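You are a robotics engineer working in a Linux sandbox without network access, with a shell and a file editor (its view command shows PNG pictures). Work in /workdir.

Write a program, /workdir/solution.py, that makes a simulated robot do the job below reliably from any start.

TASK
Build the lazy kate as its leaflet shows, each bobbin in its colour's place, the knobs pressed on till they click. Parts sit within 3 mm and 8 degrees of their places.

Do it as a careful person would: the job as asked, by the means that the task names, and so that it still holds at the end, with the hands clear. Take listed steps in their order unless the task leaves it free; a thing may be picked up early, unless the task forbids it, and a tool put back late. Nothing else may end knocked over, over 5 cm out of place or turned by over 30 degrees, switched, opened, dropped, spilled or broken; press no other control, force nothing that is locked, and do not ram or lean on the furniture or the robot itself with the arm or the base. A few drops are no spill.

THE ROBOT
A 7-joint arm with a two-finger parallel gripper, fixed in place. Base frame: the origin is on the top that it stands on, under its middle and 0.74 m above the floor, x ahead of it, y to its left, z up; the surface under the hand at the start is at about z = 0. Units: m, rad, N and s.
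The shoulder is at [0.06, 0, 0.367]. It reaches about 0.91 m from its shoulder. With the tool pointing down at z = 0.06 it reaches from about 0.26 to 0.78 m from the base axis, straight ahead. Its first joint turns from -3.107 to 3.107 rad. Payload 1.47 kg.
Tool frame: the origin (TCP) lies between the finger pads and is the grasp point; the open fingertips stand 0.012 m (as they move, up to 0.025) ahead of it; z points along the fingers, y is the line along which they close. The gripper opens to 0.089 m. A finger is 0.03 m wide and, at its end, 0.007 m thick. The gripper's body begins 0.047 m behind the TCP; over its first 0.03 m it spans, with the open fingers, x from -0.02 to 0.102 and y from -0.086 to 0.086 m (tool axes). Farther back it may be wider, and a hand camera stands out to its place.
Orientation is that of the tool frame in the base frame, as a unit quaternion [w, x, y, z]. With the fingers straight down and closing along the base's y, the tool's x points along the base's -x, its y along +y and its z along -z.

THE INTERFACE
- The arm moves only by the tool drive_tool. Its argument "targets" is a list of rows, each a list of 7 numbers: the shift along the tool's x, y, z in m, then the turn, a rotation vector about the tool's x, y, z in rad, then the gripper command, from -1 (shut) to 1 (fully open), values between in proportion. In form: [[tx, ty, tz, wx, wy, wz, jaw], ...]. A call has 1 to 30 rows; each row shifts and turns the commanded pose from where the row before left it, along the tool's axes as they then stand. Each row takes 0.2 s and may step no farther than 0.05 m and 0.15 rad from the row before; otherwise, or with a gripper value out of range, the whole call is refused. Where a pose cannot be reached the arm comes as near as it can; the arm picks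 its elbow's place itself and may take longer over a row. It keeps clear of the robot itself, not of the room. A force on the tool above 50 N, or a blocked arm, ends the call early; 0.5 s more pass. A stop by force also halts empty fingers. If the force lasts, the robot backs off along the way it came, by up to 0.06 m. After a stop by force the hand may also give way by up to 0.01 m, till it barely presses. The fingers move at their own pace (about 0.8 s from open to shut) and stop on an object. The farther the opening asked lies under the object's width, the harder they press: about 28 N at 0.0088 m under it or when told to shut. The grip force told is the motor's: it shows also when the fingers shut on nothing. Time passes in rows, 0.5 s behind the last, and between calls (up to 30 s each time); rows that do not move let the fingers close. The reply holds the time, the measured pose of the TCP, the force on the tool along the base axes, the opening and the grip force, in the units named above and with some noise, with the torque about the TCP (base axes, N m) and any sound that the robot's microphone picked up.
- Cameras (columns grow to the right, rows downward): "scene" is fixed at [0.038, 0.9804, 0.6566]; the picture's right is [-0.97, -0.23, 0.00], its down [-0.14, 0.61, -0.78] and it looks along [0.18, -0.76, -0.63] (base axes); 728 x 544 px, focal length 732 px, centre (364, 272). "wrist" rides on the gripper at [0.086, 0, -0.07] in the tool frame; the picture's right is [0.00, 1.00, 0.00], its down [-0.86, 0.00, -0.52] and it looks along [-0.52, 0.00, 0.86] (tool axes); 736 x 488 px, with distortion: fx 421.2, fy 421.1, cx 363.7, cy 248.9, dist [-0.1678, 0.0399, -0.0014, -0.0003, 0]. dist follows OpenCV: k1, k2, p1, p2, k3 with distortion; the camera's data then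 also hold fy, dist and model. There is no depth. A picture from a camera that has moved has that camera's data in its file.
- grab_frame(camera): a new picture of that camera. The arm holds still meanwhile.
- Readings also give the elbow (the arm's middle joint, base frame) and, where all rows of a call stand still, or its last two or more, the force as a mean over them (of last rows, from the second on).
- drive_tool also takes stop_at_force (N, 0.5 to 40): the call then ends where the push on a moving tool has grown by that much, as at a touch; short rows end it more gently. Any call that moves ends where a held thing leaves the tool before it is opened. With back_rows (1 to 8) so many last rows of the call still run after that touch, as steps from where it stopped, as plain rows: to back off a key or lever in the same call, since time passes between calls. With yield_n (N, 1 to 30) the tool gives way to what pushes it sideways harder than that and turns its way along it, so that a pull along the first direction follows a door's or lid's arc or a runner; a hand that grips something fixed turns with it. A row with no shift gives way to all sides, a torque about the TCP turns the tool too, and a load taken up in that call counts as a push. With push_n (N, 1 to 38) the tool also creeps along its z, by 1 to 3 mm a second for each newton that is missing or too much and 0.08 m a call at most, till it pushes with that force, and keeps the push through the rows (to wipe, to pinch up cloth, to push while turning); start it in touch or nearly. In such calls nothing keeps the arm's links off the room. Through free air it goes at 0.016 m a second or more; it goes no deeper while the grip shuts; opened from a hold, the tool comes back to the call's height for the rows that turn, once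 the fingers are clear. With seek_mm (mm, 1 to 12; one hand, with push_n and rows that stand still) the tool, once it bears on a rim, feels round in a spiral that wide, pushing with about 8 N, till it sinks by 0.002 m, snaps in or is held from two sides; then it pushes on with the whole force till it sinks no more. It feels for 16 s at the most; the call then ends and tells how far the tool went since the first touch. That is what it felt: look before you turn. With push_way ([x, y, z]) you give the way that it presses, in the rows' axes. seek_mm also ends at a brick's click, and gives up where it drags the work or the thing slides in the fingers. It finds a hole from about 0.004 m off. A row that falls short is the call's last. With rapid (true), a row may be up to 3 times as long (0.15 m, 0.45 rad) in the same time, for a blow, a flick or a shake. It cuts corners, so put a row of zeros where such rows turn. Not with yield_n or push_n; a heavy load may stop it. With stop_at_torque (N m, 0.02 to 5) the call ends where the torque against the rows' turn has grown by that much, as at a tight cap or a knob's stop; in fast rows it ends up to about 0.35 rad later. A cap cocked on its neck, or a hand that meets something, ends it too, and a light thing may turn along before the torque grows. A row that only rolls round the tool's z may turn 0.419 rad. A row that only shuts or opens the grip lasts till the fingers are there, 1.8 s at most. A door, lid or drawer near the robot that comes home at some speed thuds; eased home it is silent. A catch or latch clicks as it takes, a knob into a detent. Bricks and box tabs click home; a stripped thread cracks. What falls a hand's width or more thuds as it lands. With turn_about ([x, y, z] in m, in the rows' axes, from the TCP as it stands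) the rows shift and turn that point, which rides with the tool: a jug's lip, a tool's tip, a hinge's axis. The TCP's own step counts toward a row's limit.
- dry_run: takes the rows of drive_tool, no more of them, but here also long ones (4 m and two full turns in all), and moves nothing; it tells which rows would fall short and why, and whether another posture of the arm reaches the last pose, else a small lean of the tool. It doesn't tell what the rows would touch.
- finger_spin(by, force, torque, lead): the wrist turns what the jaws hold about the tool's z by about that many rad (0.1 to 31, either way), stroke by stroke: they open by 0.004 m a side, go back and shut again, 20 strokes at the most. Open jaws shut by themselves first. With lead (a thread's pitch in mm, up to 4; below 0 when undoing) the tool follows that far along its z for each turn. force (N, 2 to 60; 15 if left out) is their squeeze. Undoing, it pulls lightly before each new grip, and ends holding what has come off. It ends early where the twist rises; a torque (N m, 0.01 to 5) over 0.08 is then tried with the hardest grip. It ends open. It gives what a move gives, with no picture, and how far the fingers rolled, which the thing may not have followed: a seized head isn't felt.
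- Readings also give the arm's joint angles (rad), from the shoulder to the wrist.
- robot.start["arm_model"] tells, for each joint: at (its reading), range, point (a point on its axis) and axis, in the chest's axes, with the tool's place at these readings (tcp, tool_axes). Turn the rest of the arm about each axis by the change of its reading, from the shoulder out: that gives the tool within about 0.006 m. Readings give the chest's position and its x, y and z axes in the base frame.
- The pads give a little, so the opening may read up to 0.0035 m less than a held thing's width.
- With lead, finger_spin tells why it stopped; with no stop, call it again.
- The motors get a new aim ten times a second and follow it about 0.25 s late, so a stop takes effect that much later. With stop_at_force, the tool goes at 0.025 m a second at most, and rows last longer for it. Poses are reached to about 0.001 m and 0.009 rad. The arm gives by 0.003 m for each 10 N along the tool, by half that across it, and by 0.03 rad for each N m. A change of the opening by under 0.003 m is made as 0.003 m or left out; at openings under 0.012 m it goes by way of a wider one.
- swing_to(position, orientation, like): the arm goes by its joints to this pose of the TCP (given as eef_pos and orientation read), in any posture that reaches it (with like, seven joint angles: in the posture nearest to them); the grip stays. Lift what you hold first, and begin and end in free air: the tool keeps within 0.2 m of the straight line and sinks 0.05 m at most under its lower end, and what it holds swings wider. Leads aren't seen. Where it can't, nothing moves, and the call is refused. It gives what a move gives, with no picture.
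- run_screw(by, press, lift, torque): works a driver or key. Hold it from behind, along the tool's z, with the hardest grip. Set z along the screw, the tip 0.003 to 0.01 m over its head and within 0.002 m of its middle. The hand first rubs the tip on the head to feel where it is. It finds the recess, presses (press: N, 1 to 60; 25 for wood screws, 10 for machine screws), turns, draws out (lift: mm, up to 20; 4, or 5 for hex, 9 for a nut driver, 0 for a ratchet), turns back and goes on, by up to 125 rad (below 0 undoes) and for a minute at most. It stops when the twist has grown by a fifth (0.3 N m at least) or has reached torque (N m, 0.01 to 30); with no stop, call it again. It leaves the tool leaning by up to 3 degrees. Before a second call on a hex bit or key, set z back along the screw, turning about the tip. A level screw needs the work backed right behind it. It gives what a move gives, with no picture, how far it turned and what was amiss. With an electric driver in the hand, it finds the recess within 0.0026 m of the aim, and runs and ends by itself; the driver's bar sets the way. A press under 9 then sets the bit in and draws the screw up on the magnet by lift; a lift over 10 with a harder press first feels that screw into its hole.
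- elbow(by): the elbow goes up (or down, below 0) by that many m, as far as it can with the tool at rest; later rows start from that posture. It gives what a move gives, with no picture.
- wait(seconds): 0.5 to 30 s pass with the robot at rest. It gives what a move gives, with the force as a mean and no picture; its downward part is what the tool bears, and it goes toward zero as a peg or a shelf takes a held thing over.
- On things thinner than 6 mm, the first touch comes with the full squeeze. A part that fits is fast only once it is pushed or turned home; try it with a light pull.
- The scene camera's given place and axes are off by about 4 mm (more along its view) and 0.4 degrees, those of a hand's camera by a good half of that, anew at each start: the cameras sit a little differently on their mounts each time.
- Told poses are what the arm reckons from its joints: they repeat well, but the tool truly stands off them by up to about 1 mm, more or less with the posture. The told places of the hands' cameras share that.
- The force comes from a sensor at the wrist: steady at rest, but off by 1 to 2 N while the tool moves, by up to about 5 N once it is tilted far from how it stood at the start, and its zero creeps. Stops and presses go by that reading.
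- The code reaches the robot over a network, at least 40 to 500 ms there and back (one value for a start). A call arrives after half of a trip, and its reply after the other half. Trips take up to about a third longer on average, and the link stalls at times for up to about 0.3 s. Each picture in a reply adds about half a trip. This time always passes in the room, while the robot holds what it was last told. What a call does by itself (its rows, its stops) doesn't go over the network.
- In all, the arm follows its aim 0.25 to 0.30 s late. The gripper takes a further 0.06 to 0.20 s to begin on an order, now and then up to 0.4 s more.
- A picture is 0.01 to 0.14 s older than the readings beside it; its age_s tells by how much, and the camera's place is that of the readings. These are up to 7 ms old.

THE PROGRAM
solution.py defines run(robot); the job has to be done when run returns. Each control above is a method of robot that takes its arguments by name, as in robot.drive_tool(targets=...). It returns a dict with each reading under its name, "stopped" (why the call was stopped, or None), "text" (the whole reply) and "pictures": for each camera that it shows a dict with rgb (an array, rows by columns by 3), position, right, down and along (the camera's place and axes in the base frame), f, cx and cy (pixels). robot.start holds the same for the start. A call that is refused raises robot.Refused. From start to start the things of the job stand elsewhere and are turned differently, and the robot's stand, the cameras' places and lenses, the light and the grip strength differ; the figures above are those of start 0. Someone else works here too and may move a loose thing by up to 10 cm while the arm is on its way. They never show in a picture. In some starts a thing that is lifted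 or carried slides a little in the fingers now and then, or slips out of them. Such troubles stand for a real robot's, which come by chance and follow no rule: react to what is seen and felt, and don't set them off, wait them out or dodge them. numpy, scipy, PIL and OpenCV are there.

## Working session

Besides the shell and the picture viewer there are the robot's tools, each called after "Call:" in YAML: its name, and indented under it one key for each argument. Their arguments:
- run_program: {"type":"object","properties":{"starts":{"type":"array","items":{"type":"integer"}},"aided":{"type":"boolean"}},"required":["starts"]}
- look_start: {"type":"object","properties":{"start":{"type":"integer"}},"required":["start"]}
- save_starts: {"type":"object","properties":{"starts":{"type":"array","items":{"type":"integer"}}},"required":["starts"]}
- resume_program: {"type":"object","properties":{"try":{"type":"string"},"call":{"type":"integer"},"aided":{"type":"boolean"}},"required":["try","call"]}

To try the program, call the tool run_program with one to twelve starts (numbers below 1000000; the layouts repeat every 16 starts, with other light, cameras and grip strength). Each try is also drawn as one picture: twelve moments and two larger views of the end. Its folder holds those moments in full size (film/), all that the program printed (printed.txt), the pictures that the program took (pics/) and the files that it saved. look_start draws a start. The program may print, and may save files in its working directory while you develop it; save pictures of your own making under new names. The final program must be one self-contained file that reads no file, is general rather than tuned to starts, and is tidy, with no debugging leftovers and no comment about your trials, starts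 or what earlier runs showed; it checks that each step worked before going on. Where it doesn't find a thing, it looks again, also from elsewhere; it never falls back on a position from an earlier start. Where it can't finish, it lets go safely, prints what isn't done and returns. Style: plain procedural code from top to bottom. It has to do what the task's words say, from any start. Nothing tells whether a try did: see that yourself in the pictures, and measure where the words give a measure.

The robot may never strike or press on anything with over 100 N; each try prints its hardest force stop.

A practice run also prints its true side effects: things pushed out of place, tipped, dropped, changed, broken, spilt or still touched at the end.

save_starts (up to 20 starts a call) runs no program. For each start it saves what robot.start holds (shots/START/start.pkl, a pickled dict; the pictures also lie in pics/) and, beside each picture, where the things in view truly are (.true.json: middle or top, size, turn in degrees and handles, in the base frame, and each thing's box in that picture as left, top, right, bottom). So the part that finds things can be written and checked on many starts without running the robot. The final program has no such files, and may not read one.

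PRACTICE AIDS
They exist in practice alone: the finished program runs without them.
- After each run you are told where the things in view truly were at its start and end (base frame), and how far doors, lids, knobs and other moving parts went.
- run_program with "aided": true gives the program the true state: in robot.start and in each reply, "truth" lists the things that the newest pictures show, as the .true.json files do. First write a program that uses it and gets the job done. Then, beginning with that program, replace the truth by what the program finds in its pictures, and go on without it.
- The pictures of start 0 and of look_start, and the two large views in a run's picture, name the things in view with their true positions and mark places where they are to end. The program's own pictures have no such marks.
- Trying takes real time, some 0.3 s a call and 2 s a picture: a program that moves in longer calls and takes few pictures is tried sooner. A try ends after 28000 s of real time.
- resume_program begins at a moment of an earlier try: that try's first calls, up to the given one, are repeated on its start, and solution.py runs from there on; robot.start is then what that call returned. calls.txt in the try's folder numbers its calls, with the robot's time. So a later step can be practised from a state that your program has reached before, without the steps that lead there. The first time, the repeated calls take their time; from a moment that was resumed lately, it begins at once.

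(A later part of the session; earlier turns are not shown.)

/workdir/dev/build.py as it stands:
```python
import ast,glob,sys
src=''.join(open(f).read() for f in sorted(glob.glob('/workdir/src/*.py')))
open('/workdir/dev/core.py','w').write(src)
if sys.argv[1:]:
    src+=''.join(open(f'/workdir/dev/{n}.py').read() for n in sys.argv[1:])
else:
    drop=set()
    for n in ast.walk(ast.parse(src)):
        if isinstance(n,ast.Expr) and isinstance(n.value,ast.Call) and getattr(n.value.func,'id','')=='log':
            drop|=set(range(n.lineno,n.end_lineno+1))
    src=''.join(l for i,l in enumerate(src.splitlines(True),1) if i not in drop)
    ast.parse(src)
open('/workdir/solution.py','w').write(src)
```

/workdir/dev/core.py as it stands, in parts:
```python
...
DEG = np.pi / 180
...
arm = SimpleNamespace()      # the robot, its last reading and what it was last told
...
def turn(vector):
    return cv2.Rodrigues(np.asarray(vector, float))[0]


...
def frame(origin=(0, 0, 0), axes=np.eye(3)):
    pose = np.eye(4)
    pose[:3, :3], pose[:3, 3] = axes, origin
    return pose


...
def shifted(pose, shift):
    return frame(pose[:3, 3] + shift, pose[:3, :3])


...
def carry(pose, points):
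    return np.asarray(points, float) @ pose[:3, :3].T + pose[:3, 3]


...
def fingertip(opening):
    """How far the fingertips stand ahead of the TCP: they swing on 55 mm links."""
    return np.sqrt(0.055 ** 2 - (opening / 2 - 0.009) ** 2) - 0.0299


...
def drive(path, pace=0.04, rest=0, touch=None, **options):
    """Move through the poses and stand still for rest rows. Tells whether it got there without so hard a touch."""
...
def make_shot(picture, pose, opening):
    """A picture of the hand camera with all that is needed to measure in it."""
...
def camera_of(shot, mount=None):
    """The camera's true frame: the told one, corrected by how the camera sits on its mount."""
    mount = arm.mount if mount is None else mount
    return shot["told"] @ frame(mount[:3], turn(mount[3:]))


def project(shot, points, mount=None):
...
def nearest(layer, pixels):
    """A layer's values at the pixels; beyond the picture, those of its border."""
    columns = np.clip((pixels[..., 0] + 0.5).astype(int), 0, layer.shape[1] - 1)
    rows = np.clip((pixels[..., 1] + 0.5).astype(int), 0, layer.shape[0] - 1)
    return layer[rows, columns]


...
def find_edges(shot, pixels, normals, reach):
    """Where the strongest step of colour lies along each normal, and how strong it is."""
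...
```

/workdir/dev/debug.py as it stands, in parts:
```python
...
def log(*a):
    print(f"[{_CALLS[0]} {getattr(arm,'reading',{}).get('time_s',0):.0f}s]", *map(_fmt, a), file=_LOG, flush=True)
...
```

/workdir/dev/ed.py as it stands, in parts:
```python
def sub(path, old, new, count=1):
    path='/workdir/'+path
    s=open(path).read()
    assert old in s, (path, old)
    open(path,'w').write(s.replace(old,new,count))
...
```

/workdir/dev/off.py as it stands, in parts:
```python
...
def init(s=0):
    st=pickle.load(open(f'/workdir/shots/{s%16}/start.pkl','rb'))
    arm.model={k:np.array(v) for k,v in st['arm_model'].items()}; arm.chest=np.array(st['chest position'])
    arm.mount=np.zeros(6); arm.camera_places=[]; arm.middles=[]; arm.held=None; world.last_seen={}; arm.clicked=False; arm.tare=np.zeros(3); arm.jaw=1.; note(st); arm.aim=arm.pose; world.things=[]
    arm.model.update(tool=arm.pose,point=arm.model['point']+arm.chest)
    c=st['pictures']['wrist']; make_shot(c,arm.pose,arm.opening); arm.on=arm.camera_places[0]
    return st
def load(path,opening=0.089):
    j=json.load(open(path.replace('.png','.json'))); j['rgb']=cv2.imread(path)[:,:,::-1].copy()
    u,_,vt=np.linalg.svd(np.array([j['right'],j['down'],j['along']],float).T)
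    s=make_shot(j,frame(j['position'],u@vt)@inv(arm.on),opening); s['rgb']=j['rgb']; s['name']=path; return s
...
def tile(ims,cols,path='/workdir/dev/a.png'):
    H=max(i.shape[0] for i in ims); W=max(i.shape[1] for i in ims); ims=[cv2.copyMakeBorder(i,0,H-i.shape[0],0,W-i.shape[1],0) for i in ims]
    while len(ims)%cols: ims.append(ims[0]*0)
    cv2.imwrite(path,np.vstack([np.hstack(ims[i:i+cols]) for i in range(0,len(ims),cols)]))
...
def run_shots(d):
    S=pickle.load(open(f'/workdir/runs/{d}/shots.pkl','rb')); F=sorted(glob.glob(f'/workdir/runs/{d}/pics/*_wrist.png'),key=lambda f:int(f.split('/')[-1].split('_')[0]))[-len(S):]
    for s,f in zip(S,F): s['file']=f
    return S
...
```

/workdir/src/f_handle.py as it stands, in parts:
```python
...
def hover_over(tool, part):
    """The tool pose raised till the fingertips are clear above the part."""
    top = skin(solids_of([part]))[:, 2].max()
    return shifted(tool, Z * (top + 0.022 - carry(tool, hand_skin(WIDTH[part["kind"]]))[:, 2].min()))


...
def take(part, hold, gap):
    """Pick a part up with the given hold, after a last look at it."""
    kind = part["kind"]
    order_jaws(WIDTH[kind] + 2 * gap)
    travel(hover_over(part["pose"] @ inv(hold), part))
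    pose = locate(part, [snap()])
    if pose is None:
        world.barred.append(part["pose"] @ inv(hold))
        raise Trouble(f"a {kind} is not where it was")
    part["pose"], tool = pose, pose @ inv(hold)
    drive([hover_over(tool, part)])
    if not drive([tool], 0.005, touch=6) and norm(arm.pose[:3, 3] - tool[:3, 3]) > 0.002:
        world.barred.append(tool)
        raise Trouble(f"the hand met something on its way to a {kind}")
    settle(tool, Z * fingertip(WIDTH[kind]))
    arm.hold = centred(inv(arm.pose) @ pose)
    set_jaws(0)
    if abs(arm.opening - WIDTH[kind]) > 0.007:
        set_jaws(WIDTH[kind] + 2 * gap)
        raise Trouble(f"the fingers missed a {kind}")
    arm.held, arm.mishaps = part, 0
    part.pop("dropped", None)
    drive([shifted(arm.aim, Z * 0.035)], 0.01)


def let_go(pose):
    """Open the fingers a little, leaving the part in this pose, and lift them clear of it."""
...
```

View /workdir/dev/a.png

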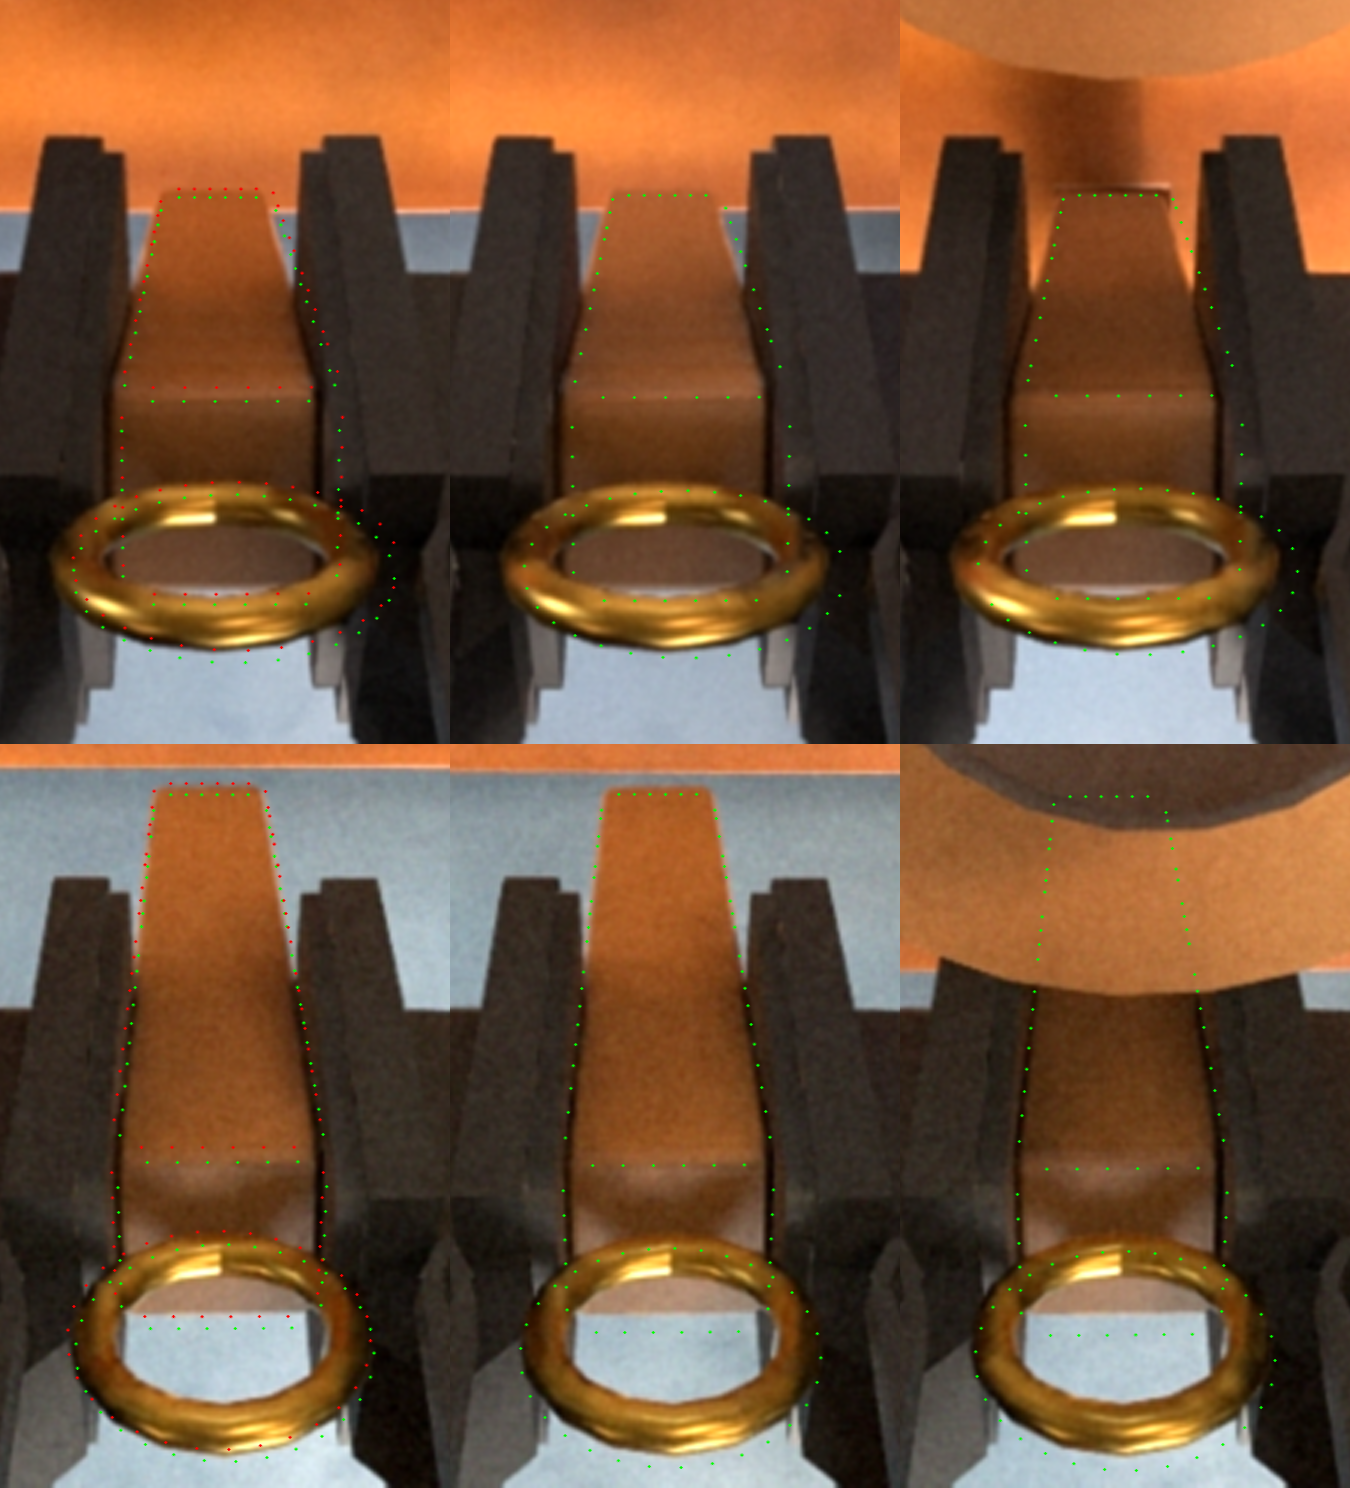

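```bash
cd /workdir && cat dev/e_seek.py; python3 - <<'E'
import glob,cv2,numpy as np
def F(d): return sorted(glob.glob(f'/workdir/runs/{d}/pics/*_wrist.png'),key=lambda f:int(f.split('/')[-1].split('_')[0]))
a=F('026_start206'); b=F('028_start201')
ims=[cv2.imread(f) for f in (a[27],a[30],b[29],b[30])]
cv2.imwrite('/workdir/dev/a.png',np.vstack([np.hstack(ims[:2]),np.hstack(ims[2:])]))
E
grep -h " hold " runs/02[1-8]_*/log.txt | python3 -c "
import sys,re
for l in sys.stdin:
    v=re.findall(r'-?\d+\.\d*',l.split('hold')[1]); v=list(map(float,v))
    if len(v)==10 and v[5]>v[0]+.15 and v[5]>.72: print(l.strip())
" | head -30
```

```text
def experiment():
    step = ('guide', 0); seat, entry, short = aim_at(step)
    for off in ([0, 0], [2, 0], [0, 2], [-2, -1], [1.5, -2.5], [-3, 2]):
        travel(shifted(entry, Z * 0.024) @ inv(arm.hold))
        settle(shifted(entry, np.r_[off, 8] / 1000) @ inv(arm.hold), arm.hold[:3, 3])
        lower(0.016, 0.002, 2)
        log('touch', off, ((arm.pose @ arm.hold)[:3, 3] - entry[:3, 3]) * 1000, arm.force, arm.reading['torque'])
        note(arm.robot.wait(seconds=0.6)); log('  rest', arm.force, arm.reading['torque'])
        way = (arm.aim[:3, :3].T @ -Z).tolist()
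        note(arm.robot.drive_tool(targets=[[0] * 6 + [-1]] * 3, push_n=5, seek_mm=4, push_way=way))
        log('seek', ((arm.pose @ arm.hold)[:3, 3] - entry[:3, 3]) * 1000, arm.force, arm.reading['text'][:400])
        arm.aim = arm.pose
        drive([shifted(arm.aim, Z * 0.045)], 0.005)
        s = snap(); log('truth', [(t['centre'], t['tilt'], t['yaw']) for t in arm.truth if t['name'] in ('yarn guide', 'kate base')], carry(arm.pose @ arm.hold, Z * .058) * 1000)
[277 619s] hold 0.58 [-0.8  0.  -0.1] 0.2 0.89 [ 1.6 -0.1 -4. ] -0.3
[237 425s] hold 0.19 [-0.8  1.1 -0.1] -0.1 0.77 [-25.8   0.4  -1.4] -12.2
[258 454s] hold 0.19 [-1.5  1.3 -0. ] -0.0 0.78 [-29.5   0.4  -2.9] -14.5
[1081 4356s] hold 0.64 [-0.5 -0.9 -0.2] -0.3 0.84 [-2.5 -0.7  1.1] -4.2
[97 220s] hold 0.53 [5.8 0.6 0.1] 0.4 0.79 [8.6 0.6 4.3] 1.1
[86 218s] hold 0.46 [ 4.1 -0.2  0.1] 0.1 0.84 [ 2.  -0.1 13.2] -1.1
[150 310s] hold 0.56 [-2.  -0.3 -0. ] 0.2 0.86 [ 1.  -0.2 -4.5] -0.2
[605 1455s] hold 0.42 [ 0.  -0.5 -0. ] 0.0 0.74 [15.8 -0.4 20.4] 14.9
[620 1478s] hold 0.58 [ 0.6 -0.5  0.3] 0.5 0.77 [7.3 0.1 3.9] 5.8
[676 1564s] hold 0.40 [-0.  -0.7  0.2] 0.0 0.79 [13.9  0.3 10.2] 9.7
[689 1586s] hold 0.46 [-1.4 -0.1 -0. ] 0.1 0.73 [15.7  0.3 15.2] 13.1
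[748 1666s] hold 0.42 [ 0.4  0.5 -0.1] 0.1 0.79 [ 9.5  0.5 10.6] 9.4
[798 1770s] hold 0.49 [-0.4  1.  -0. ] 0.1 0.75 [5.8 0.6 3.7] 4.3
[836 1829s] hold 0.52 [-2.4  0.2 -0.1] 0.2 0.76 [3.9 0.  8. ] 6.9
[846 1844s] hold 0.58 [0.4 0.4 0.1] 0.2 0.74 [-7.2  0.1 -1.2] -3.7
[855 1856s] hold 0.54 [-2.   0.4 -0.1] 0.2 0.75 [1.2 0.4 4.2] 3.3
[908 1938s] hold 0.52 [-3.6  0.2 -0.1] 0.1 0.75 [6.8 0.4 7.7] 6.3
[463 728s] hold 0.56 [ 0.9  0.6 -0.1] -0.2 0.73 [-4.5  0.2  5.3] 0.3
[483 749s] hold 0.57 [ 1.   0.6 -0. ] 0.1 0.73 [-4.   0.5  6.2] 1.1
[487 753s] hold 0.54 [ 0.6  0.9 -0.3] -0.6 0.76 [-2.3  0.8  3.3] -0.3
[492 758s] hold 0.48 [-4.2  0.3 -0.1] 0.1 0.76 [-7.6  0.2  8.5] 1.1
```

View /workdir/dev/a.png

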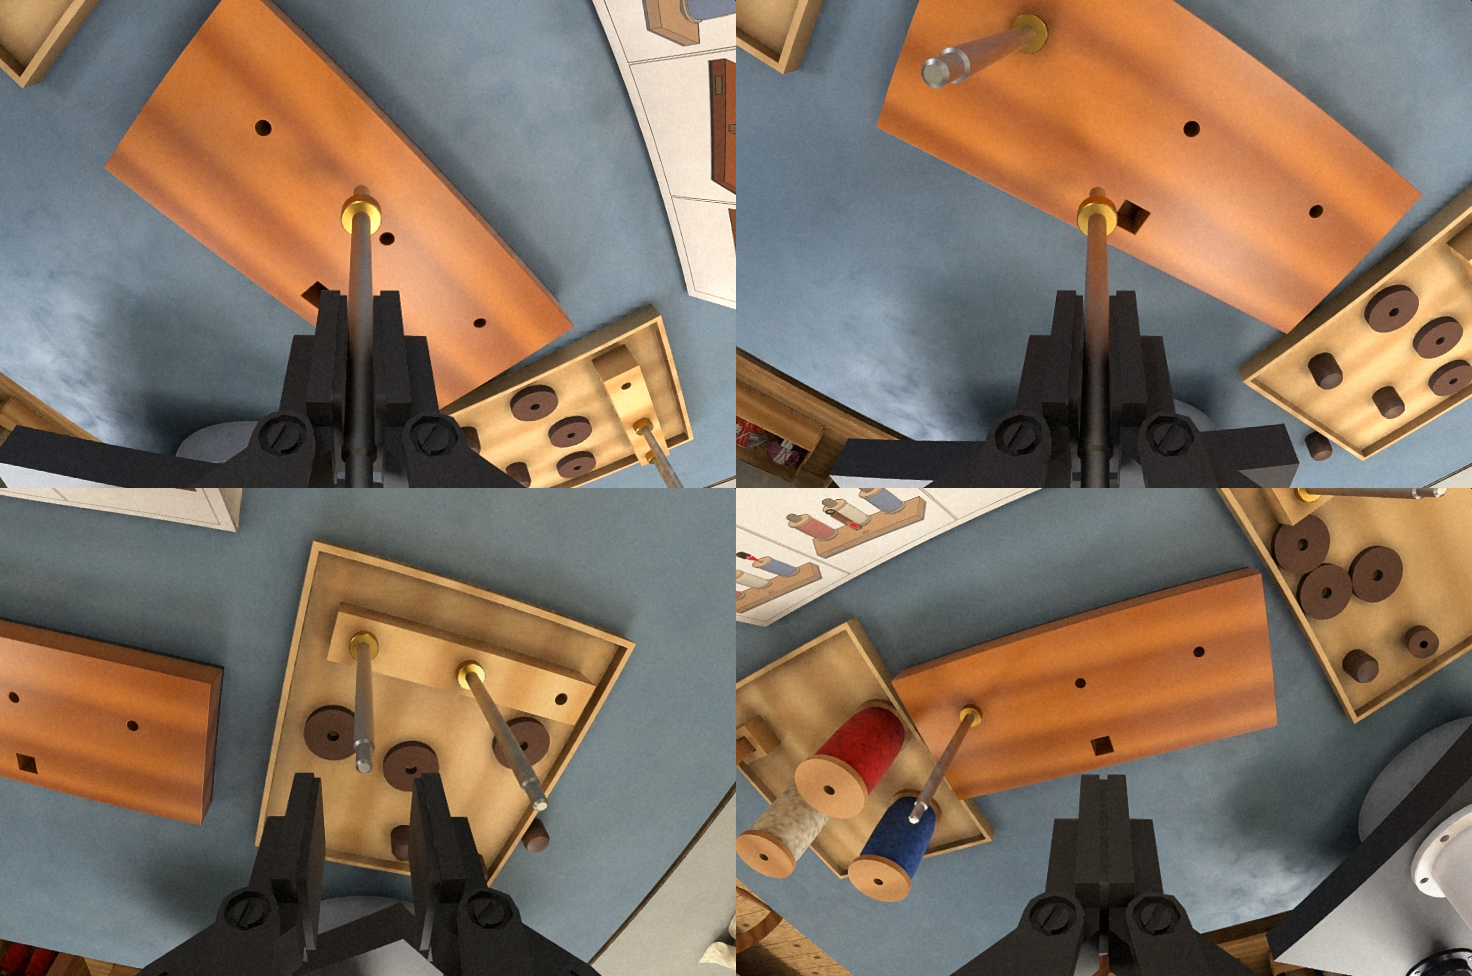

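```bash
cd /workdir && grep -l "\] seek " runs/*/log.txt; grep -h "touch\|seek\|truth\|rest" $(grep -l "\] seek " runs/*/log.txt) | cut -c1-330 | head -40; for f in $(grep -l "RIM_GIVE\|margin" runs/*/log.txt 2>/dev/null); do echo $f; done; cat dev/e_margin.py
```

```text
runs/018_start42/log.txt
[352 679s] touch [0 0] [-0.38, -0.29, -1.26] [0.0, 0.5, 0.1] [-0.05 0.01 0.00]
[353 680s]   rest [-0.13, 0.46, 0.2] [-0.04 0.01 0.00]
[354 680s]   ! drive_tool {'the tool went since the first touch': [0.0034, -0.0023, -0.0008], 'stopped in row 3': 'it sank and bears again, or is held from two sides; the commanded pose is now the measured one'}
[354 698s] seek [6.6, -1.84, -15.71] [-0.61, 0.17, 4.51] time_s: 698.2 eef_pos: [0.2468, 0.0136, 0.108] orientation: [-0.01, 0.997, -0.041, -0.07] force: [0.0, 1.1, 0.8] mean force: [-0.61, 0.17, 4.51] torque: [-0.07, -0.05, 0.0] gripper_width: 0.0175 grip_force: 27.8 joint angles: [0.255, -0.311, -0.281, 3.117, -0.134, 0.466, 0
[356 701s] truth [([0.283, 0.014, 0.017], 0, -93.0) ([0.243, 0.015, 0.12], 3, -94.0)] [244.11, 16.36, 121.06]
[362 708s] touch [2 0] [1.66, 0.44, 0.15] [0.4, -0.5, 0.7] [0.00 0.06 0.01]
[363 710s]   rest [0.27, -0.4, 0.44] [-0.02 0.09 0.01]
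[364 710s]   ! drive_tool {'the tool went since the first touch': [0.0047, -0.0043, -0.002]}
[364 727s] seek [8.08, -2.91, -1.94] [0.43, -0.61, 5.11] time_s: 726.8 eef_pos: [0.2509, 0.0126, 0.1217] orientation: [-0.008, 0.996, -0.017, -0.084] force: [3.1, 7.9, 4.5] mean force: [0.43, -0.61, 5.11] torque: [0.55, -0.12, -0.06] gripper_width: 0.0173 grip_force: 27.7 joint angles: [0.073, -0.349, -0.033, 3.077, 0.026, 0.583
[366 729s] truth [([0.283, 0.014, 0.017], 0, -93.0) ([0.242, 0.012, 0.134], 7, -91.0)] [244.43, 13.37, 132.57]
[372 737s] touch [0 2] [0.52, 2.51, -0.76] [0.2, 0.8, 1.0] [-0.08 0.08 0.03]
[373 738s]   rest [0.08, 0.42, 0.38] [-0.05 0.02 0.01]
[374 738s]   ! drive_tool {'the tool went since the first touch': [0.003, -0.0051, -0.0021]}
[374 756s] seek [4.51, -2.24, -3.06] [0.37, -0.22, 5.27] time_s: 755.5 eef_pos: [0.2473, 0.0137, 0.1206] orientation: [-0.006, 0.996, -0.026, -0.084] force: [1.2, 2.8, 6.4] mean force: [0.37, -0.22, 5.27] torque: [0.19, 0.06, -0.01] gripper_width: 0.0173 grip_force: 27.9 joint angles: [0.068, -0.36, -0.016, 3.089, 0.037, 0.578, 
[376 758s] truth [([0.283, 0.014, 0.017], 0, -93.0) ([0.237, 0.014, 0.135], 10, -92.0)] [242.31, 15.21, 131.75]
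[381 765s] touch [-2 -1] [-1.67, -1.17, -2.55] [-0.4, 0.2, 0.9] [0.00 -0.03 -0.01]
[382 766s]   rest [-0.06, 0.15, 0.54] [-0.04 -0.05 0.01]
[383 766s]   ! drive_tool {'the tool went since the first touch': [-0.0047, 0.001, -0.0126], 'stopped in row 3': 'it sank and bears again, or is held from two sides; the commanded pose is now the measured one'}
[383 778s] seek [-5.98, 0.8, -14.95] [0.39, -0.15, 4.38] time_s: 778.2 eef_pos: [0.237, 0.0169, 0.1087] orientation: [-0.005, 0.996, -0.025, -0.085] force: [0.2, 0.1, 0.2] mean force: [0.39, -0.15, 4.38] torque: [0.0, 0.01, 0.01] gripper_width: 0.0173 grip_force: 26.9 joint angles: [0.08, -0.321, -0.002, 3.124, 0.054, 0.51, 0.07
[385 781s] truth [([0.283, 0.014, 0.017], 0, -93.0) ([0.224, 0.017, 0.126], 17, -93.0)] [233.89, 17.74, 121.75]
[390 788s] touch [1.50 -2.50] [1.65, -2.23, -5.15] [0.0, 0.2, 0.5] [-0.04 0.03 0.02]
[391 789s]   rest [-0.08, 0.12, 0.31] [-0.03 0.04 0.02]
[392 789s]   ! drive_tool {'the tool went since the first touch': [-0.0035, 0.0015, -0.0101], 'stopped in row 3': 'it sank and bears again, or is held from two sides; the commanded pose is now the measured one'}
[392 794s] seek [0.68, -1.22, -15.61] [0.06, 0.11, 3.66] time_s: 793.8 eef_pos: [0.2424, 0.0153, 0.1081] orientation: [-0.003, 0.997, -0.028, -0.078] force: [-0.2, 0.1, 0.7] mean force: [0.06, 0.11, 3.66] torque: [0.0, 0.01, 0.0] gripper_width: 0.0173 grip_force: 27.9 joint angles: [0.07, -0.311, 0.003, 3.119, 0.047, 0.487, 0.08
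[394 796s] truth [([0.283, 0.014, 0.017], 0, -93.0) ([0.227, 0.016, 0.127], 20, -93.0)] [238.91, 16.51, 121.08]
[399 803s] touch [-3 2] [-3.32, 1.63, -8.04] [0.1, 0.5, 0.1] [-0.07 0.00 0.02]
[400 804s]   rest [0.19, 0.34, 0.06] [-0.05 0.00 0.02]
[401 804s]   ! drive_tool {'the tool went since the first touch': [0.0008, 0.0018, -0.0001]}
[401 822s] seek [-0.91, 4.14, -15.17] [-1.14, 0.23, 5.34] time_s: 822.3 eef_pos: [0.2417, 0.0205, 0.1085] orientation: [-0.004, 0.996, -0.033, -0.083] force: [0.4, 0.3, 4.0] mean force: [-1.14, 0.23, 5.34] torque: [-0.05, -0.07, -0.02] gripper_width: 0.0173 grip_force: 27.3 joint angles: [0.086, -0.307, 0.014, 3.112, 0.07, 0.501
[403 825s] truth [([0.283, 0.014, 0.017], 0, -93.0) ([0.225, 0.021, 0.126], 21, -94.0)] [238.06, 21.63, 120.66]


def run(robot):
    import re, traceback
    try:
        begin(robot); drive([shifted(arm.aim, Z * max(0.44 - arm.aim[2, 3], 0))]); rng = np.random.default_rng(0); out = []
        for az in (-75, -50, -20, 10, 40, 65):
          for opening in (0.024, 0.06):
            order_jaws(opening); travel(from_polar([az * DEG, 0.36, 0.3, 0, 0, 0])); drive([arm.aim], rest=3)
            for n in range(14):
                twist = rng.uniform(-140, 140); z = rng.uniform(0.02, 0.12); tilt = rng.uniform(0, 40)
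                axes = turn(turn(Z * az * DEG) @ Y * tilt * DEG) @ from_polar([az * DEG, .3, z, twist * DEG, 0, 0])[:3, :3]
                poses = [frame(from_polar([az * DEG, r, z, 0, 0, 0])[:3, 3], axes) for r in np.linspace(0.34, 0.08, 66)]
                cl = [clearance(carry(p, hand_skin(opening)), PLATE + COLUMNS, .08) for p in poses]
                k = next((i for i, c in enumerate(cl) if c < 0.0), 65); poses = poses[max(k - 18, 0):k + 4]; cl = cl[max(k - 18, 0):k + 4]
                rows = []; s = arm.aim
                for p in poses:
                    rows.append([*map(float, s[:3, :3].T @ (p - s)[:3, 3]), *map(float, turn_vector(s[:3, :3].T @ p[:3, :3])), arm.jaw]); s = p
                r = robot.dry_run(targets=rows); t = r.get('would fall short')
                if t:
                    i = int(re.search(r'row (\d+)', t).group(1)) - 1
                    out.append((poses[i], opening, t))
                    log(az, opening, 'tw %.0f tilt %.0f z %.0f' % (twist, tilt, z * 1000), 'row', i, 'clear %.1f' % (cl[i] * 1000), 'plate %.1f' % (1000 * clearance(carry(poses[i], hand_skin(opening)), PLATE, .08)), 'span %.3f' % reach_for(poses[i])[0], t[t.index('(') + 7:][:45])
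                else: log(az, opening, 'tw %.0f tilt %.0f z %.0f' % (twist, tilt, z * 1000), 'ok to', cl[-1] * 1000)
        _pickle.dump(out, open('limits.pkl', 'wb'))
    except Exception: log('CRASH', traceback.format_exc()[-900:])
```

```bash
cd /workdir && python3 - <<'E'
import sys; sys.path.insert(0,'dev')
from ed import *
sub('src/f_handle.py','''    drive([shifted(arm.aim, Z * 0.035)], 0.01)


def let_go''','''    drive([hover_over(arm.aim, part)], 0.01)


def let_go''')
sub('src/f_handle.py','''    """Pick a part up with the given hold, after a last look at it."""''','''    """Pick a part up with the given hold, after a last look at it, and lift the fingers clear of where it stood."""''')
E
python3 dev/build.py; cat > dev/g3.py <<'E'
from off import *
import os
sets=[]
for d in sorted(glob.glob('/workdir/runs/02[1-8]_*')):
    if not os.path.exists(d+'/shots.pkl'): continue
    d=os.path.basename(d)
    try: S=run_shots(d)
    except Exception: continue
    idx=[i for i,s in enumerate(S) if s['held']=='guide']
    if not idx: continue
    init(0); shots=[]
    places=[]
    for s in S[::3]:
        j=json.load(open(s['file'].replace('.png','.json'))); u,_,vt=np.linalg.svd(np.array([j['right'],j['down'],j['along']],float).T); places.append(inv(s['pose'])@frame(j['position'],u@vt))
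    def g(s):
        arm.mount=s['mount']; arm.camera_places=list(places); arm.held=None
        j=json.load(open(s['file'].replace('.png','.json'))); j['rgb']=cv2.imread(s['file'])[:,:,::-1].copy()
        x=make_shot(j,s['pose'],s['opening']); x['edges']=x['edges'].astype(np.complex64); return x
    last=[i for i in idx if i-1 not in idx][-1]
    idx=[i for i in idx if i>=last]
    if idx[-1]+1>=len(S): after=None
    else: after=S[idx[-1]+1]
    e=dict(run=d,mount=S[last]['mount'],before=g(S[last-1]),before_things=S[last-1]['things'],sides=[g(S[i]) for i in idx[:2]],prior=S[last]['hold'],things=S[last]['things'],
           probes=[(g(S[i]),S[i]['hold']) for i in idx[2:5]],n=len(idx)-1,after=after and dict(tool=g(after)['tool'],hold=after['hold'],things=after['things']),truth=[t for t in (S[last]['truth'] or []) if 'guide' in t['name']])
    sets.append(e); print(d,len(idx),round(np.degrees(np.arccos(-e['prior'][2,2]))),round(abs(e['prior'][1,0])))
pickle.dump(sets,open('/tmp/guides.pkl','wb'))
ims=[]
for e in sets[::2]:
    sh=e['sides'][0]; ims.append(cv2.resize(np.clip(sh['image']*1.4,0,255).astype(np.uint8)[150:488,300:440,::-1],None,fx=1.9,fy=1.9,interpolation=cv2.INTER_CUBIC))
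tile(ims,6)
E
cd dev && python3 g3.py | tr '\n' ';'
```

```text
021_start64 2 0 1;021_start66 2 5 1;024_start57 2 15 1;024_start61 3 0 1;024_start69 2 10 1;024_start70 3 10 1;024_start71 3 15 1;024_start76 10 30 1;024_start83 2 0 1;025_start109 2 0 1;025_start84 3 0 1;025_start85 3 10 1;025_start87 2 15 1;025_start88 2 5 1;025_start90 2 10 1;025_start91 5 0 1;025_start93 8 0 1;025_start94 2 0 1;025_start95 4 15 1;028_start201 77 15 1;028_start204 32 30 1;028_start206 3 0 1;
```

View /workdir/dev/a.png

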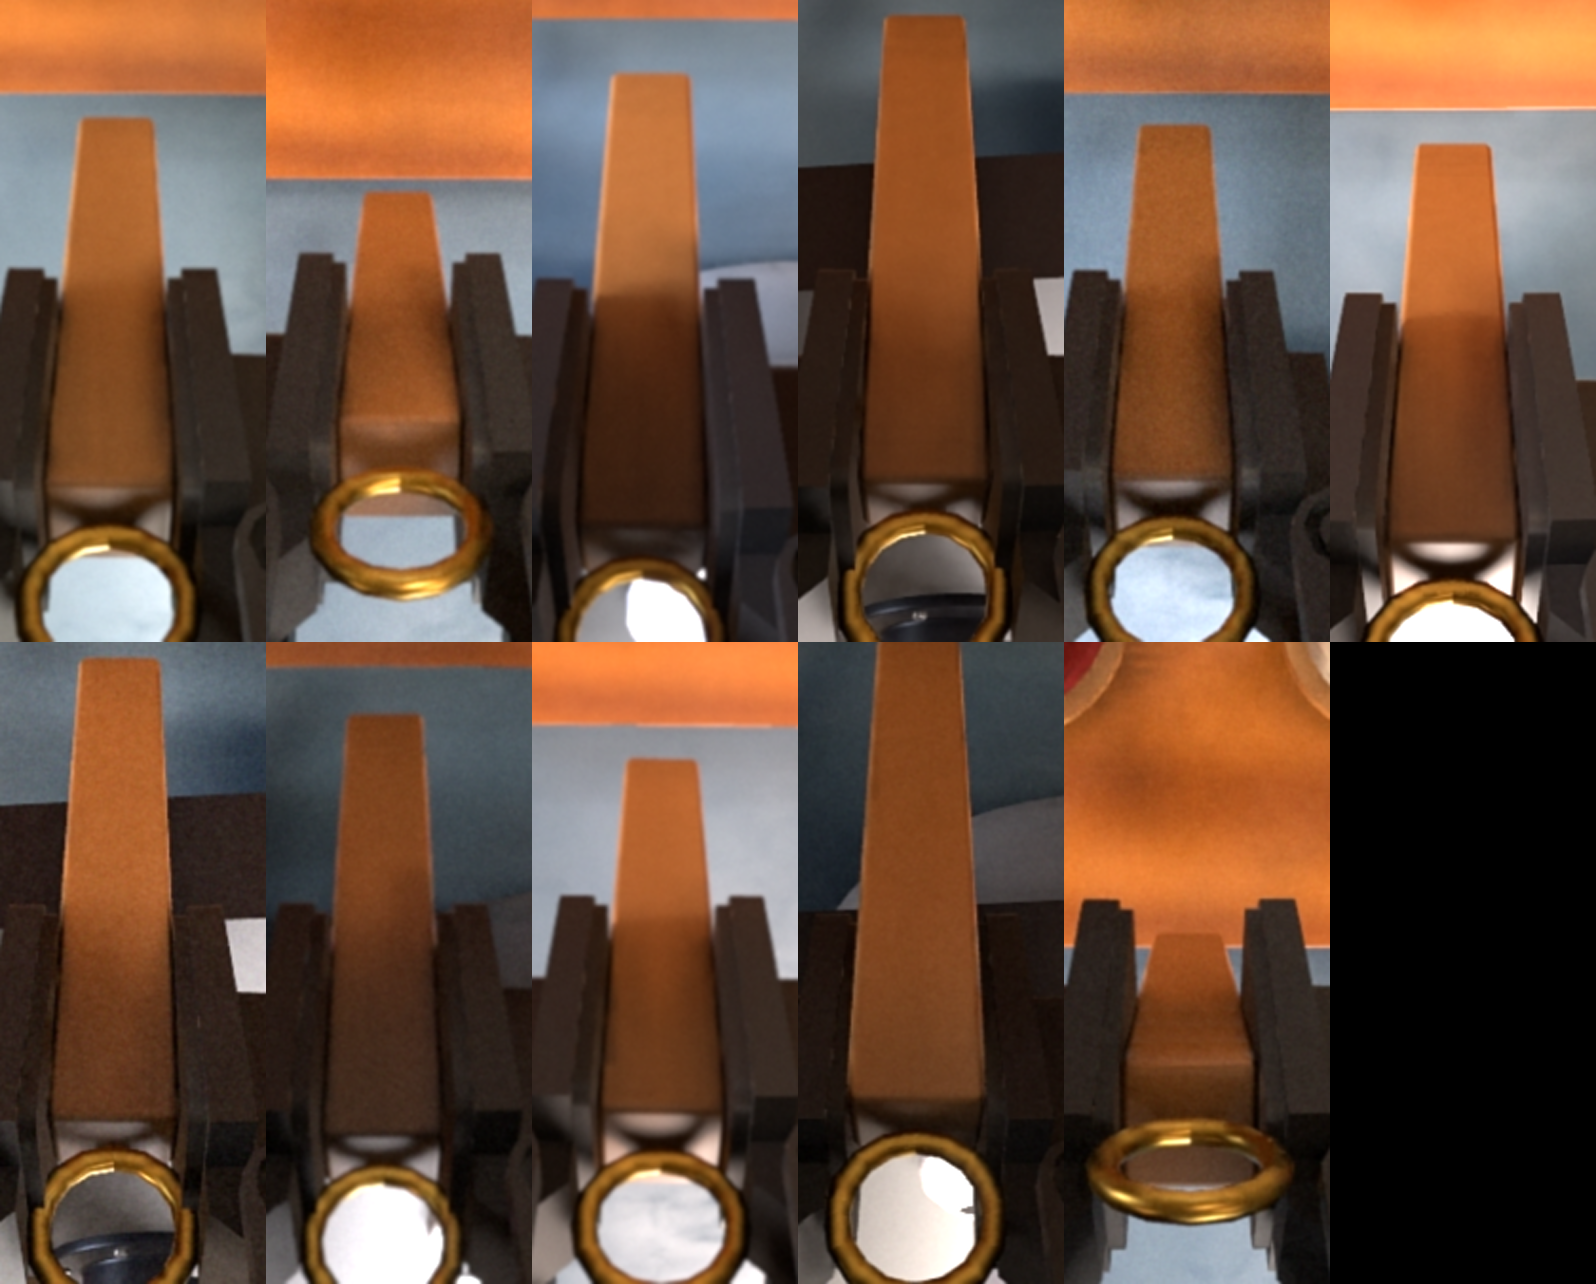

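```bash
cd /workdir && cat > dev/g4.py <<'E'
from off import *
from scipy.sparse import lil_matrix
init(0); sets=pickle.load(open('/tmp/guides.pkl','rb'))
names='w b H R r C inner'.split()
def model(q,eye):
    w,b,H,R,r,C,inner=np.array(q)/1000; P=[];W=[];T=[]
    h=np.array([w-b,w-b,H/2-b]); c=Z*H/2
    for ax in range(3):
        o=[a for a in range(3) if a!=ax]
        for s0,s1 in product((-1,1),repeat=2):
            n_=24 if ax==2 else 7
            p=np.zeros((n_,3)); p[:,ax]=np.linspace(-.9,.9,n_)*h[ax]; p[:,o[0]]=s0*h[o[0]]; p[:,o[1]]=s1*h[o[1]]; p+=c
            way=np.eye(3)[ax]; out=np.zeros(3); out[o]=s0,s1
            v=(eye-p.mean(0))*out; faces=(v[o]>0).sum()
            if faces==0: continue
            n=np.cross(way,eye-p); n/=norm(n,axis=1)[:,None]; n*=np.sign(n@out)[:,None]
            if faces==1: P.append(p+b*n); T+=[('side' if ax==2 else 'foot' if p[0,2]<H/2 else 'back')]*n_
            else: P.append(p+b*out/2**.5+inner*n*np.sign(n[:,2:])); T+=['inner']*n_
            W.append(np.tile(way,(n_,1)))
    a=np.linspace(0,2*np.pi,36,endpoint=False); rad=np.c_[np.cos(a),0*a,np.sin(a)]; tan=np.c_[-np.sin(a),0*a,np.cos(a)]
    p=Z*C+R*rad; n=np.cross(tan,eye-p); n/=norm(n,axis=1)[:,None]; n*=np.sign((n*rad).sum(1))[:,None]
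    P+=[p+r*n,p-r*n]; W+=[tan,tan]; T+=['ringout']*36+['ringin']*36
    return np.vstack(P),np.vstack(W),np.array(T)
def hold_of(e,v): 
    pads=frame([0,0,fingertip(.016)-.012]); return pads@frame(v[:3]/1000,turn([v[3]/1000,v[4]*DEG,0]))@inv(pads)@e['prior']
views=[[dict(s,told=inv(s['tool'])@s['told']) for s in e['sides']] for e in sets]
sig=np.array([3,1,.7,4,.7])
q=np.array([8,1,96,9,1.5,107,0.]); V=np.zeros((len(sets),5))
for reach in (5,4,3,2,2,2):
    seen=[]
    for e,vs,v in zip(sets,views,V):
        arm.mount=e['mount']; h=hold_of(e,v); L=[]
        for s in vs:
            eye=carry(inv(h),camera_of(s)[:3,3]); P,W,T=model(q,eye); px=project(s,carry(h,P)); al=project(s,carry(h,P+1e-4*W))-px; nr=al[:,::-1]*[-1,1]/norm(al,axis=1)[:,None]
            ed,st=find_edges(s,px,nr,reach); wt=np.clip((st-3)/15,0,1)*nearest(s['clear'],px)
            if abs(e['prior'][1,0])<.5: wt*=0
            L.append((s,eye,ed,nr,wt,T))
        seen.append(L)
    def res1(q,v,e,L,raw=False):
        h=hold_of(e,v); out=[v/sig]
        for s,eye,ed,nr,wt,T in L:
            P=model(q,eye)[0]; off=((project(s,carry(h,P),e['mount'])-ed)*nr).sum(1)
            out.append(off if raw else wt*np.sign(off)*np.sqrt(np.log1p((off/(reach/4))**2))*(reach/4))
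        return np.concatenate(out)
    def res(x): return np.concatenate([res1(x[:7],v,e,L) for v,e,L in zip(x[7:].reshape(-1,5),sets,seen)]+[(x[:7]-[8,1,96,9,1.5,107,0])/[.1,1,1,1,1,1,1]])
    lens=[len(res1(q,v,e,L)) for v,e,L in zip(V,sets,seen)]; J=lil_matrix((sum(lens)+7,7+V.size)); J[:,:7]=1; k=0
    for i,n in enumerate(lens): J[k:k+n,7+5*i:12+5*i]=1; k+=n
    r=least_squares(res,np.r_[q,V.ravel()]+1e-3,jac_sparsity=J,max_nfev=10,diff_step=None,x_scale=1); q=r.x[:7]; V=r.x[7:].reshape(-1,5)
    print(reach,dict(zip(names,np.round(q,2).tolist())),round(r.cost,1))
for e,v in zip(sets,V):
    h=hold_of(e,v); print(e['run'],e['n'],round(np.degrees(np.arccos(-e['prior'][2,2]))),np.round((h-e['prior'])[:3,3]*1000,1),np.round(v[3:],1)); e['fit']=h
pickle.dump([e['fit'] for e in sets],open('/tmp/gfit.pkl','wb'))
ims=[]
for i in (7,19,20,15):
    e=sets[i]; s=views[i][0]; arm.mount=e['mount']; h=e['fit']; k=3
    im=cv2.resize(np.clip(s['image']*1.4,0,255).astype(np.uint8)[:,:,::-1].copy(),None,fx=k,fy=k,interpolation=cv2.INTER_CUBIC)
    for u in (project(s,carry(h,model(q,carry(inv(h),camera_of(s)[:3,3]))[0]))+.5)*k-.5: cv2.circle(im,(int(u[0]*16),int(u[1]*16)),14,(0,255,0),-1,cv2.LINE_AA,4)
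    ims.append(im[200*k:488*k,305*k:430*k])
tile(ims,4)
E
cd dev && time python3 g4.py
```

```text
5 {'w': 8.02, 'b': 2.72, 'H': 96.92, 'R': 8.82, 'r': 1.43, 'C': 106.94, 'inner': 0.26} 848.0
4 {'w': 8.02, 'b': 2.96, 'H': 97.14, 'R': 8.79, 'r': 1.44, 'C': 106.92, 'inner': 0.16} 631.2
3 {'w': 7.99, 'b': 2.85, 'H': 97.1, 'R': 8.82, 'r': 1.47, 'C': 106.89, 'inner': 0.14} 367.0
2 {'w': 7.97, 'b': 2.71, 'H': 97.02, 'R': 8.84, 'r': 1.49, 'C': 106.89, 'inner': 0.16} 163.9
2 {'w': 7.96, 'b': 2.58, 'H': 96.97, 'R': 8.85, 'r': 1.49, 'C': 106.9, 'inner': 0.18} 151.0
2 {'w': 7.97, 'b': 2.69, 'H': 97.06, 'R': 8.85, 'r': 1.5, 'C': 106.93, 'inner': 0.15} 146.0
021_start64 1 0 [ 1.2  0.2 -0.3] [-1.1  0.1]
021_start66 1 5 [ 0.6  0.7 -0.5] [-6.5  0.1]
024_start57 1 15 [0.8 0.2 0.1] [-3.9 -0.1]
024_start61 2 0 [-1.4  0.  -0.6] [-2.7  0.3]
024_start69 1 10 [-1.5  0.2 -0.3] [-7.7 -0.2]
024_start70 2 10 [-0.4 -0.6  0.3] [ 3.1 -0.1]
024_start71 2 15 [ 1.   0.4 -0.3] [-6.7  0.1]
024_start76 9 30 [ 0.6 -0.7 -0.1] [-0.2  0.5]
024_start83 1 0 [ 0.2 -0.7  0.2] [3.2 0.1]
025_start109 1 0 [1.  0.6 0.1] [-7.2  0.2]
025_start84 2 0 [0.4 0.2 0.1] [-4.   0.4]
025_start85 2 10 [ 0.8  0.2 -0.4] [-5.4  0.1]
025_start87 1 15 [ 0.1  0.  -0.1] [ 0.8 -0.3]
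025_start88 1 5 [-0.1 -0.5  0.7] [ 7.1 -0.1]
025_start90 1 10 [-0.2 -0.3 -0.1] [ 2.  -0.3]
025_start91 4 0 [ 0.3 -0.7 -0.1] [4.3 0.3]
025_start93 7 0 [-0.6  0.4 -0.4] [-2.3 -0.1]
025_start94 1 0 [-0.3  0.   0.2] [-6.2  0.1]
025_start95 3 15 [ 1.  -0.1  0.4] [ 0.6 -0.2]
028_start201 76 15 [-0.2 -0.5  0. ] [3.6 0.2]
028_start204 31 30 [-0.5  0.1 -0.3] [-0.8  0.1]
028_start206 2 0 [-0.6 -0.2  1.7] [ 2.1 -0.2]
real	0m24.954s
user	0m24.553s
sys	0m0.534s
```

View /workdir/dev/a.png

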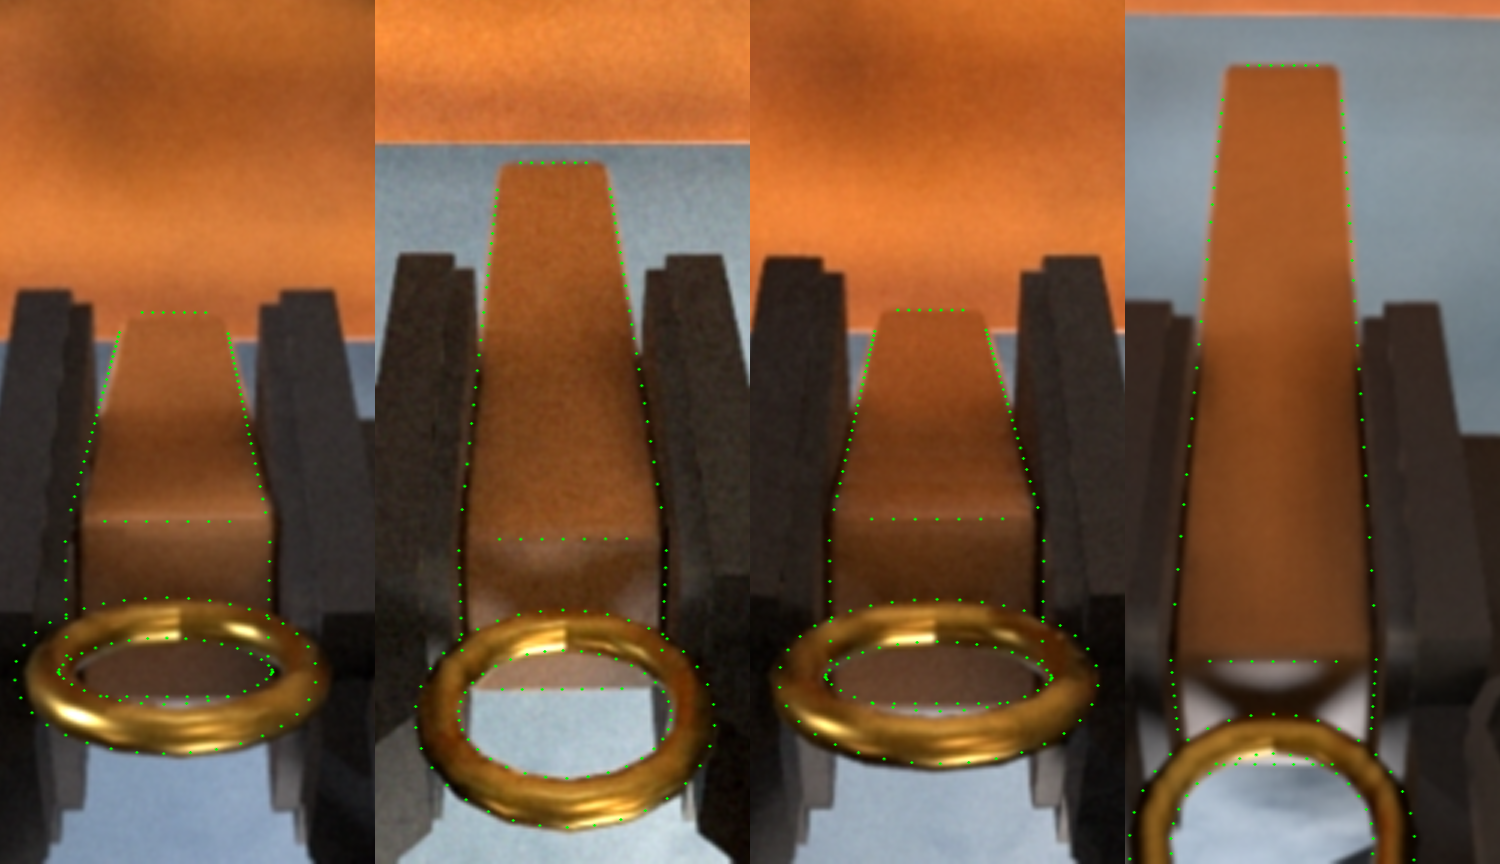

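```bash
cd /workdir && cat > dev/g5.py <<'E'
from off import *
import re
init(0); sets=pickle.load(open('/tmp/guides.pkl','rb')); fits=pickle.load(open(sys.argv[1] if sys.argv[1:] else '/tmp/gfit.pkl','rb'))
for e,h in zip(sets,fits):
    S=run_shots(e['run']); L=open(f"/workdir/runs/{e['run']}/log.txt").read().split("STEP ('guide', 0)")[-1 if e['n']<50 else 1]
    pr=[(int(m[0]),m[1]=='True',np.array(eval(m[2]))/1000) for m in re.findall(r'\[(\d+) \d+s\] probe (\w+) (\[.*\])',L)][:5]
    base=[t for t in e['things'] if t['kind']=='base'][0]['pose']; tool=e['sides'][0]['tool']; out=[]
    for call,ok,off in pr:
        s=[x for x in S if x['call']>call][0]
        new=off+tool[:3,:3]@(h-s['hold'])[:3,3]; a,b=off@base[:3,:3]*1000,new@base[:3,:3]*1000
        out.append(f"{'IN ' if ok or off[2]<-.0056 else 'x'}({a[0]:.1f},{a[1]:.1f})>({b[0]:.1f},{b[1]:.1f}{'' if ok else f',z{b[2]:.1f}'})")
    print(e['run'][4:],' '.join(out))
E
cd dev && python3 g5.py
```

```text
start64 x(-0.4,0.2)>(-0.2,1.2,z-0.0) x(0.6,-0.7)>(0.8,0.3,z-0.8) x(0.4,0.4)>(0.6,1.5,z0.1) IN (-0.1,-1.4)>(0.1,-0.3)
start66 IN (-0.2,0.2)>(0.5,1.5)
start57 IN (0.0,-0.1)>(0.1,0.7)
start61 x(-0.6,-0.5)>(-0.6,1.0,z-1.3) IN (-0.7,-0.6)>(-0.8,2.0)
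start69 IN (-0.0,0.0)>(0.1,1.1)
start70 x(-0.7,-0.1)>(-1.2,1.1,z-1.0) IN (0.1,-0.4)>(-0.4,-0.3)
start71 x(-1.3,-0.1)>(-0.9,0.9,z-1.5) IN (-0.6,-0.2)>(-0.2,1.8)
start76 x(-0.4,0.1)>(-1.1,2.9,z-0.3) x(0.7,-0.8)>(0.0,2.1,z-0.3) x(-0.1,0.6)>(-0.8,3.5,z-0.3) x(0.1,0.5)>(-0.5,3.6,z-0.3) x(-0.2,0.7)>(-0.9,3.9,z-0.1)
start83 IN (-0.2,-0.1)>(-0.9,1.1)
start109 IN (-0.6,-0.1)>(0.0,1.0)
start84 x(-0.5,0.7)>(-0.2,1.8,z-0.7) IN (0.6,-0.2)>(0.8,0.9)
start85 x(0.8,0.5)>(0.9,1.8,z-0.9) IN (0.0,-0.2)>(0.2,1.1)
start87 IN (0.4,0.3)>(0.4,1.4)
start88 IN (0.2,0.6)>(-0.2,0.3)
start90 IN (0.1,-0.7)>(-0.2,0.5)
start91 x(-0.4,0.4)>(-1.1,1.7,z-0.3) x(0.2,0.1)>(-0.4,1.4,z-1.3) x(0.2,0.0)>(-0.4,1.3,z-1.4) IN (-0.2,-1.2)>(-0.8,0.1)
start93 x(-0.4,0.3)>(-0.0,1.8,z0.3) x(-0.4,-0.3)>(-0.1,1.2,z-0.9) x(0.2,0.4)>(0.6,1.8,z-0.5) x(-0.2,-0.5)>(0.2,1.0,z-1.5) IN (-0.4,0.3)>(-0.0,2.5)
start94 IN (0.1,0.4)>(0.1,1.7)
start95 x(-0.2,-0.1)>(-0.3,0.7,z-0.9) x(-0.2,0.5)>(-0.3,1.3,z-0.6) IN (0.3,-0.3)>(0.1,0.5)
start201 x(-0.5,0.5)>(-0.9,2.2,z-0.1) x(0.3,-0.4)>(-0.1,32.5,z-5.0) IN (-0.4,-0.2)>(-0.8,8.6,z-9.4) x(0.1,0.2)>(-0.3,30.9,z-1.8) IN (-0.1,1.1)>(-0.5,6.4,z-6.4)
start204 x(0.5,-0.2)>(0.6,0.7,z-1.7) x(-0.5,1.0)>(-0.4,2.2,z-0.5) x(0.2,-0.5)>(0.3,0.6,z-1.3) x(-0.6,-0.1)>(-0.5,1.2,z-0.6) x(0.4,-0.7)>(0.4,0.2,z-3.7)
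start206 x(-0.4,0.8)>(-0.6,2.1,z-1.9) IN (-0.1,0.0)>(-0.3,1.3)
```

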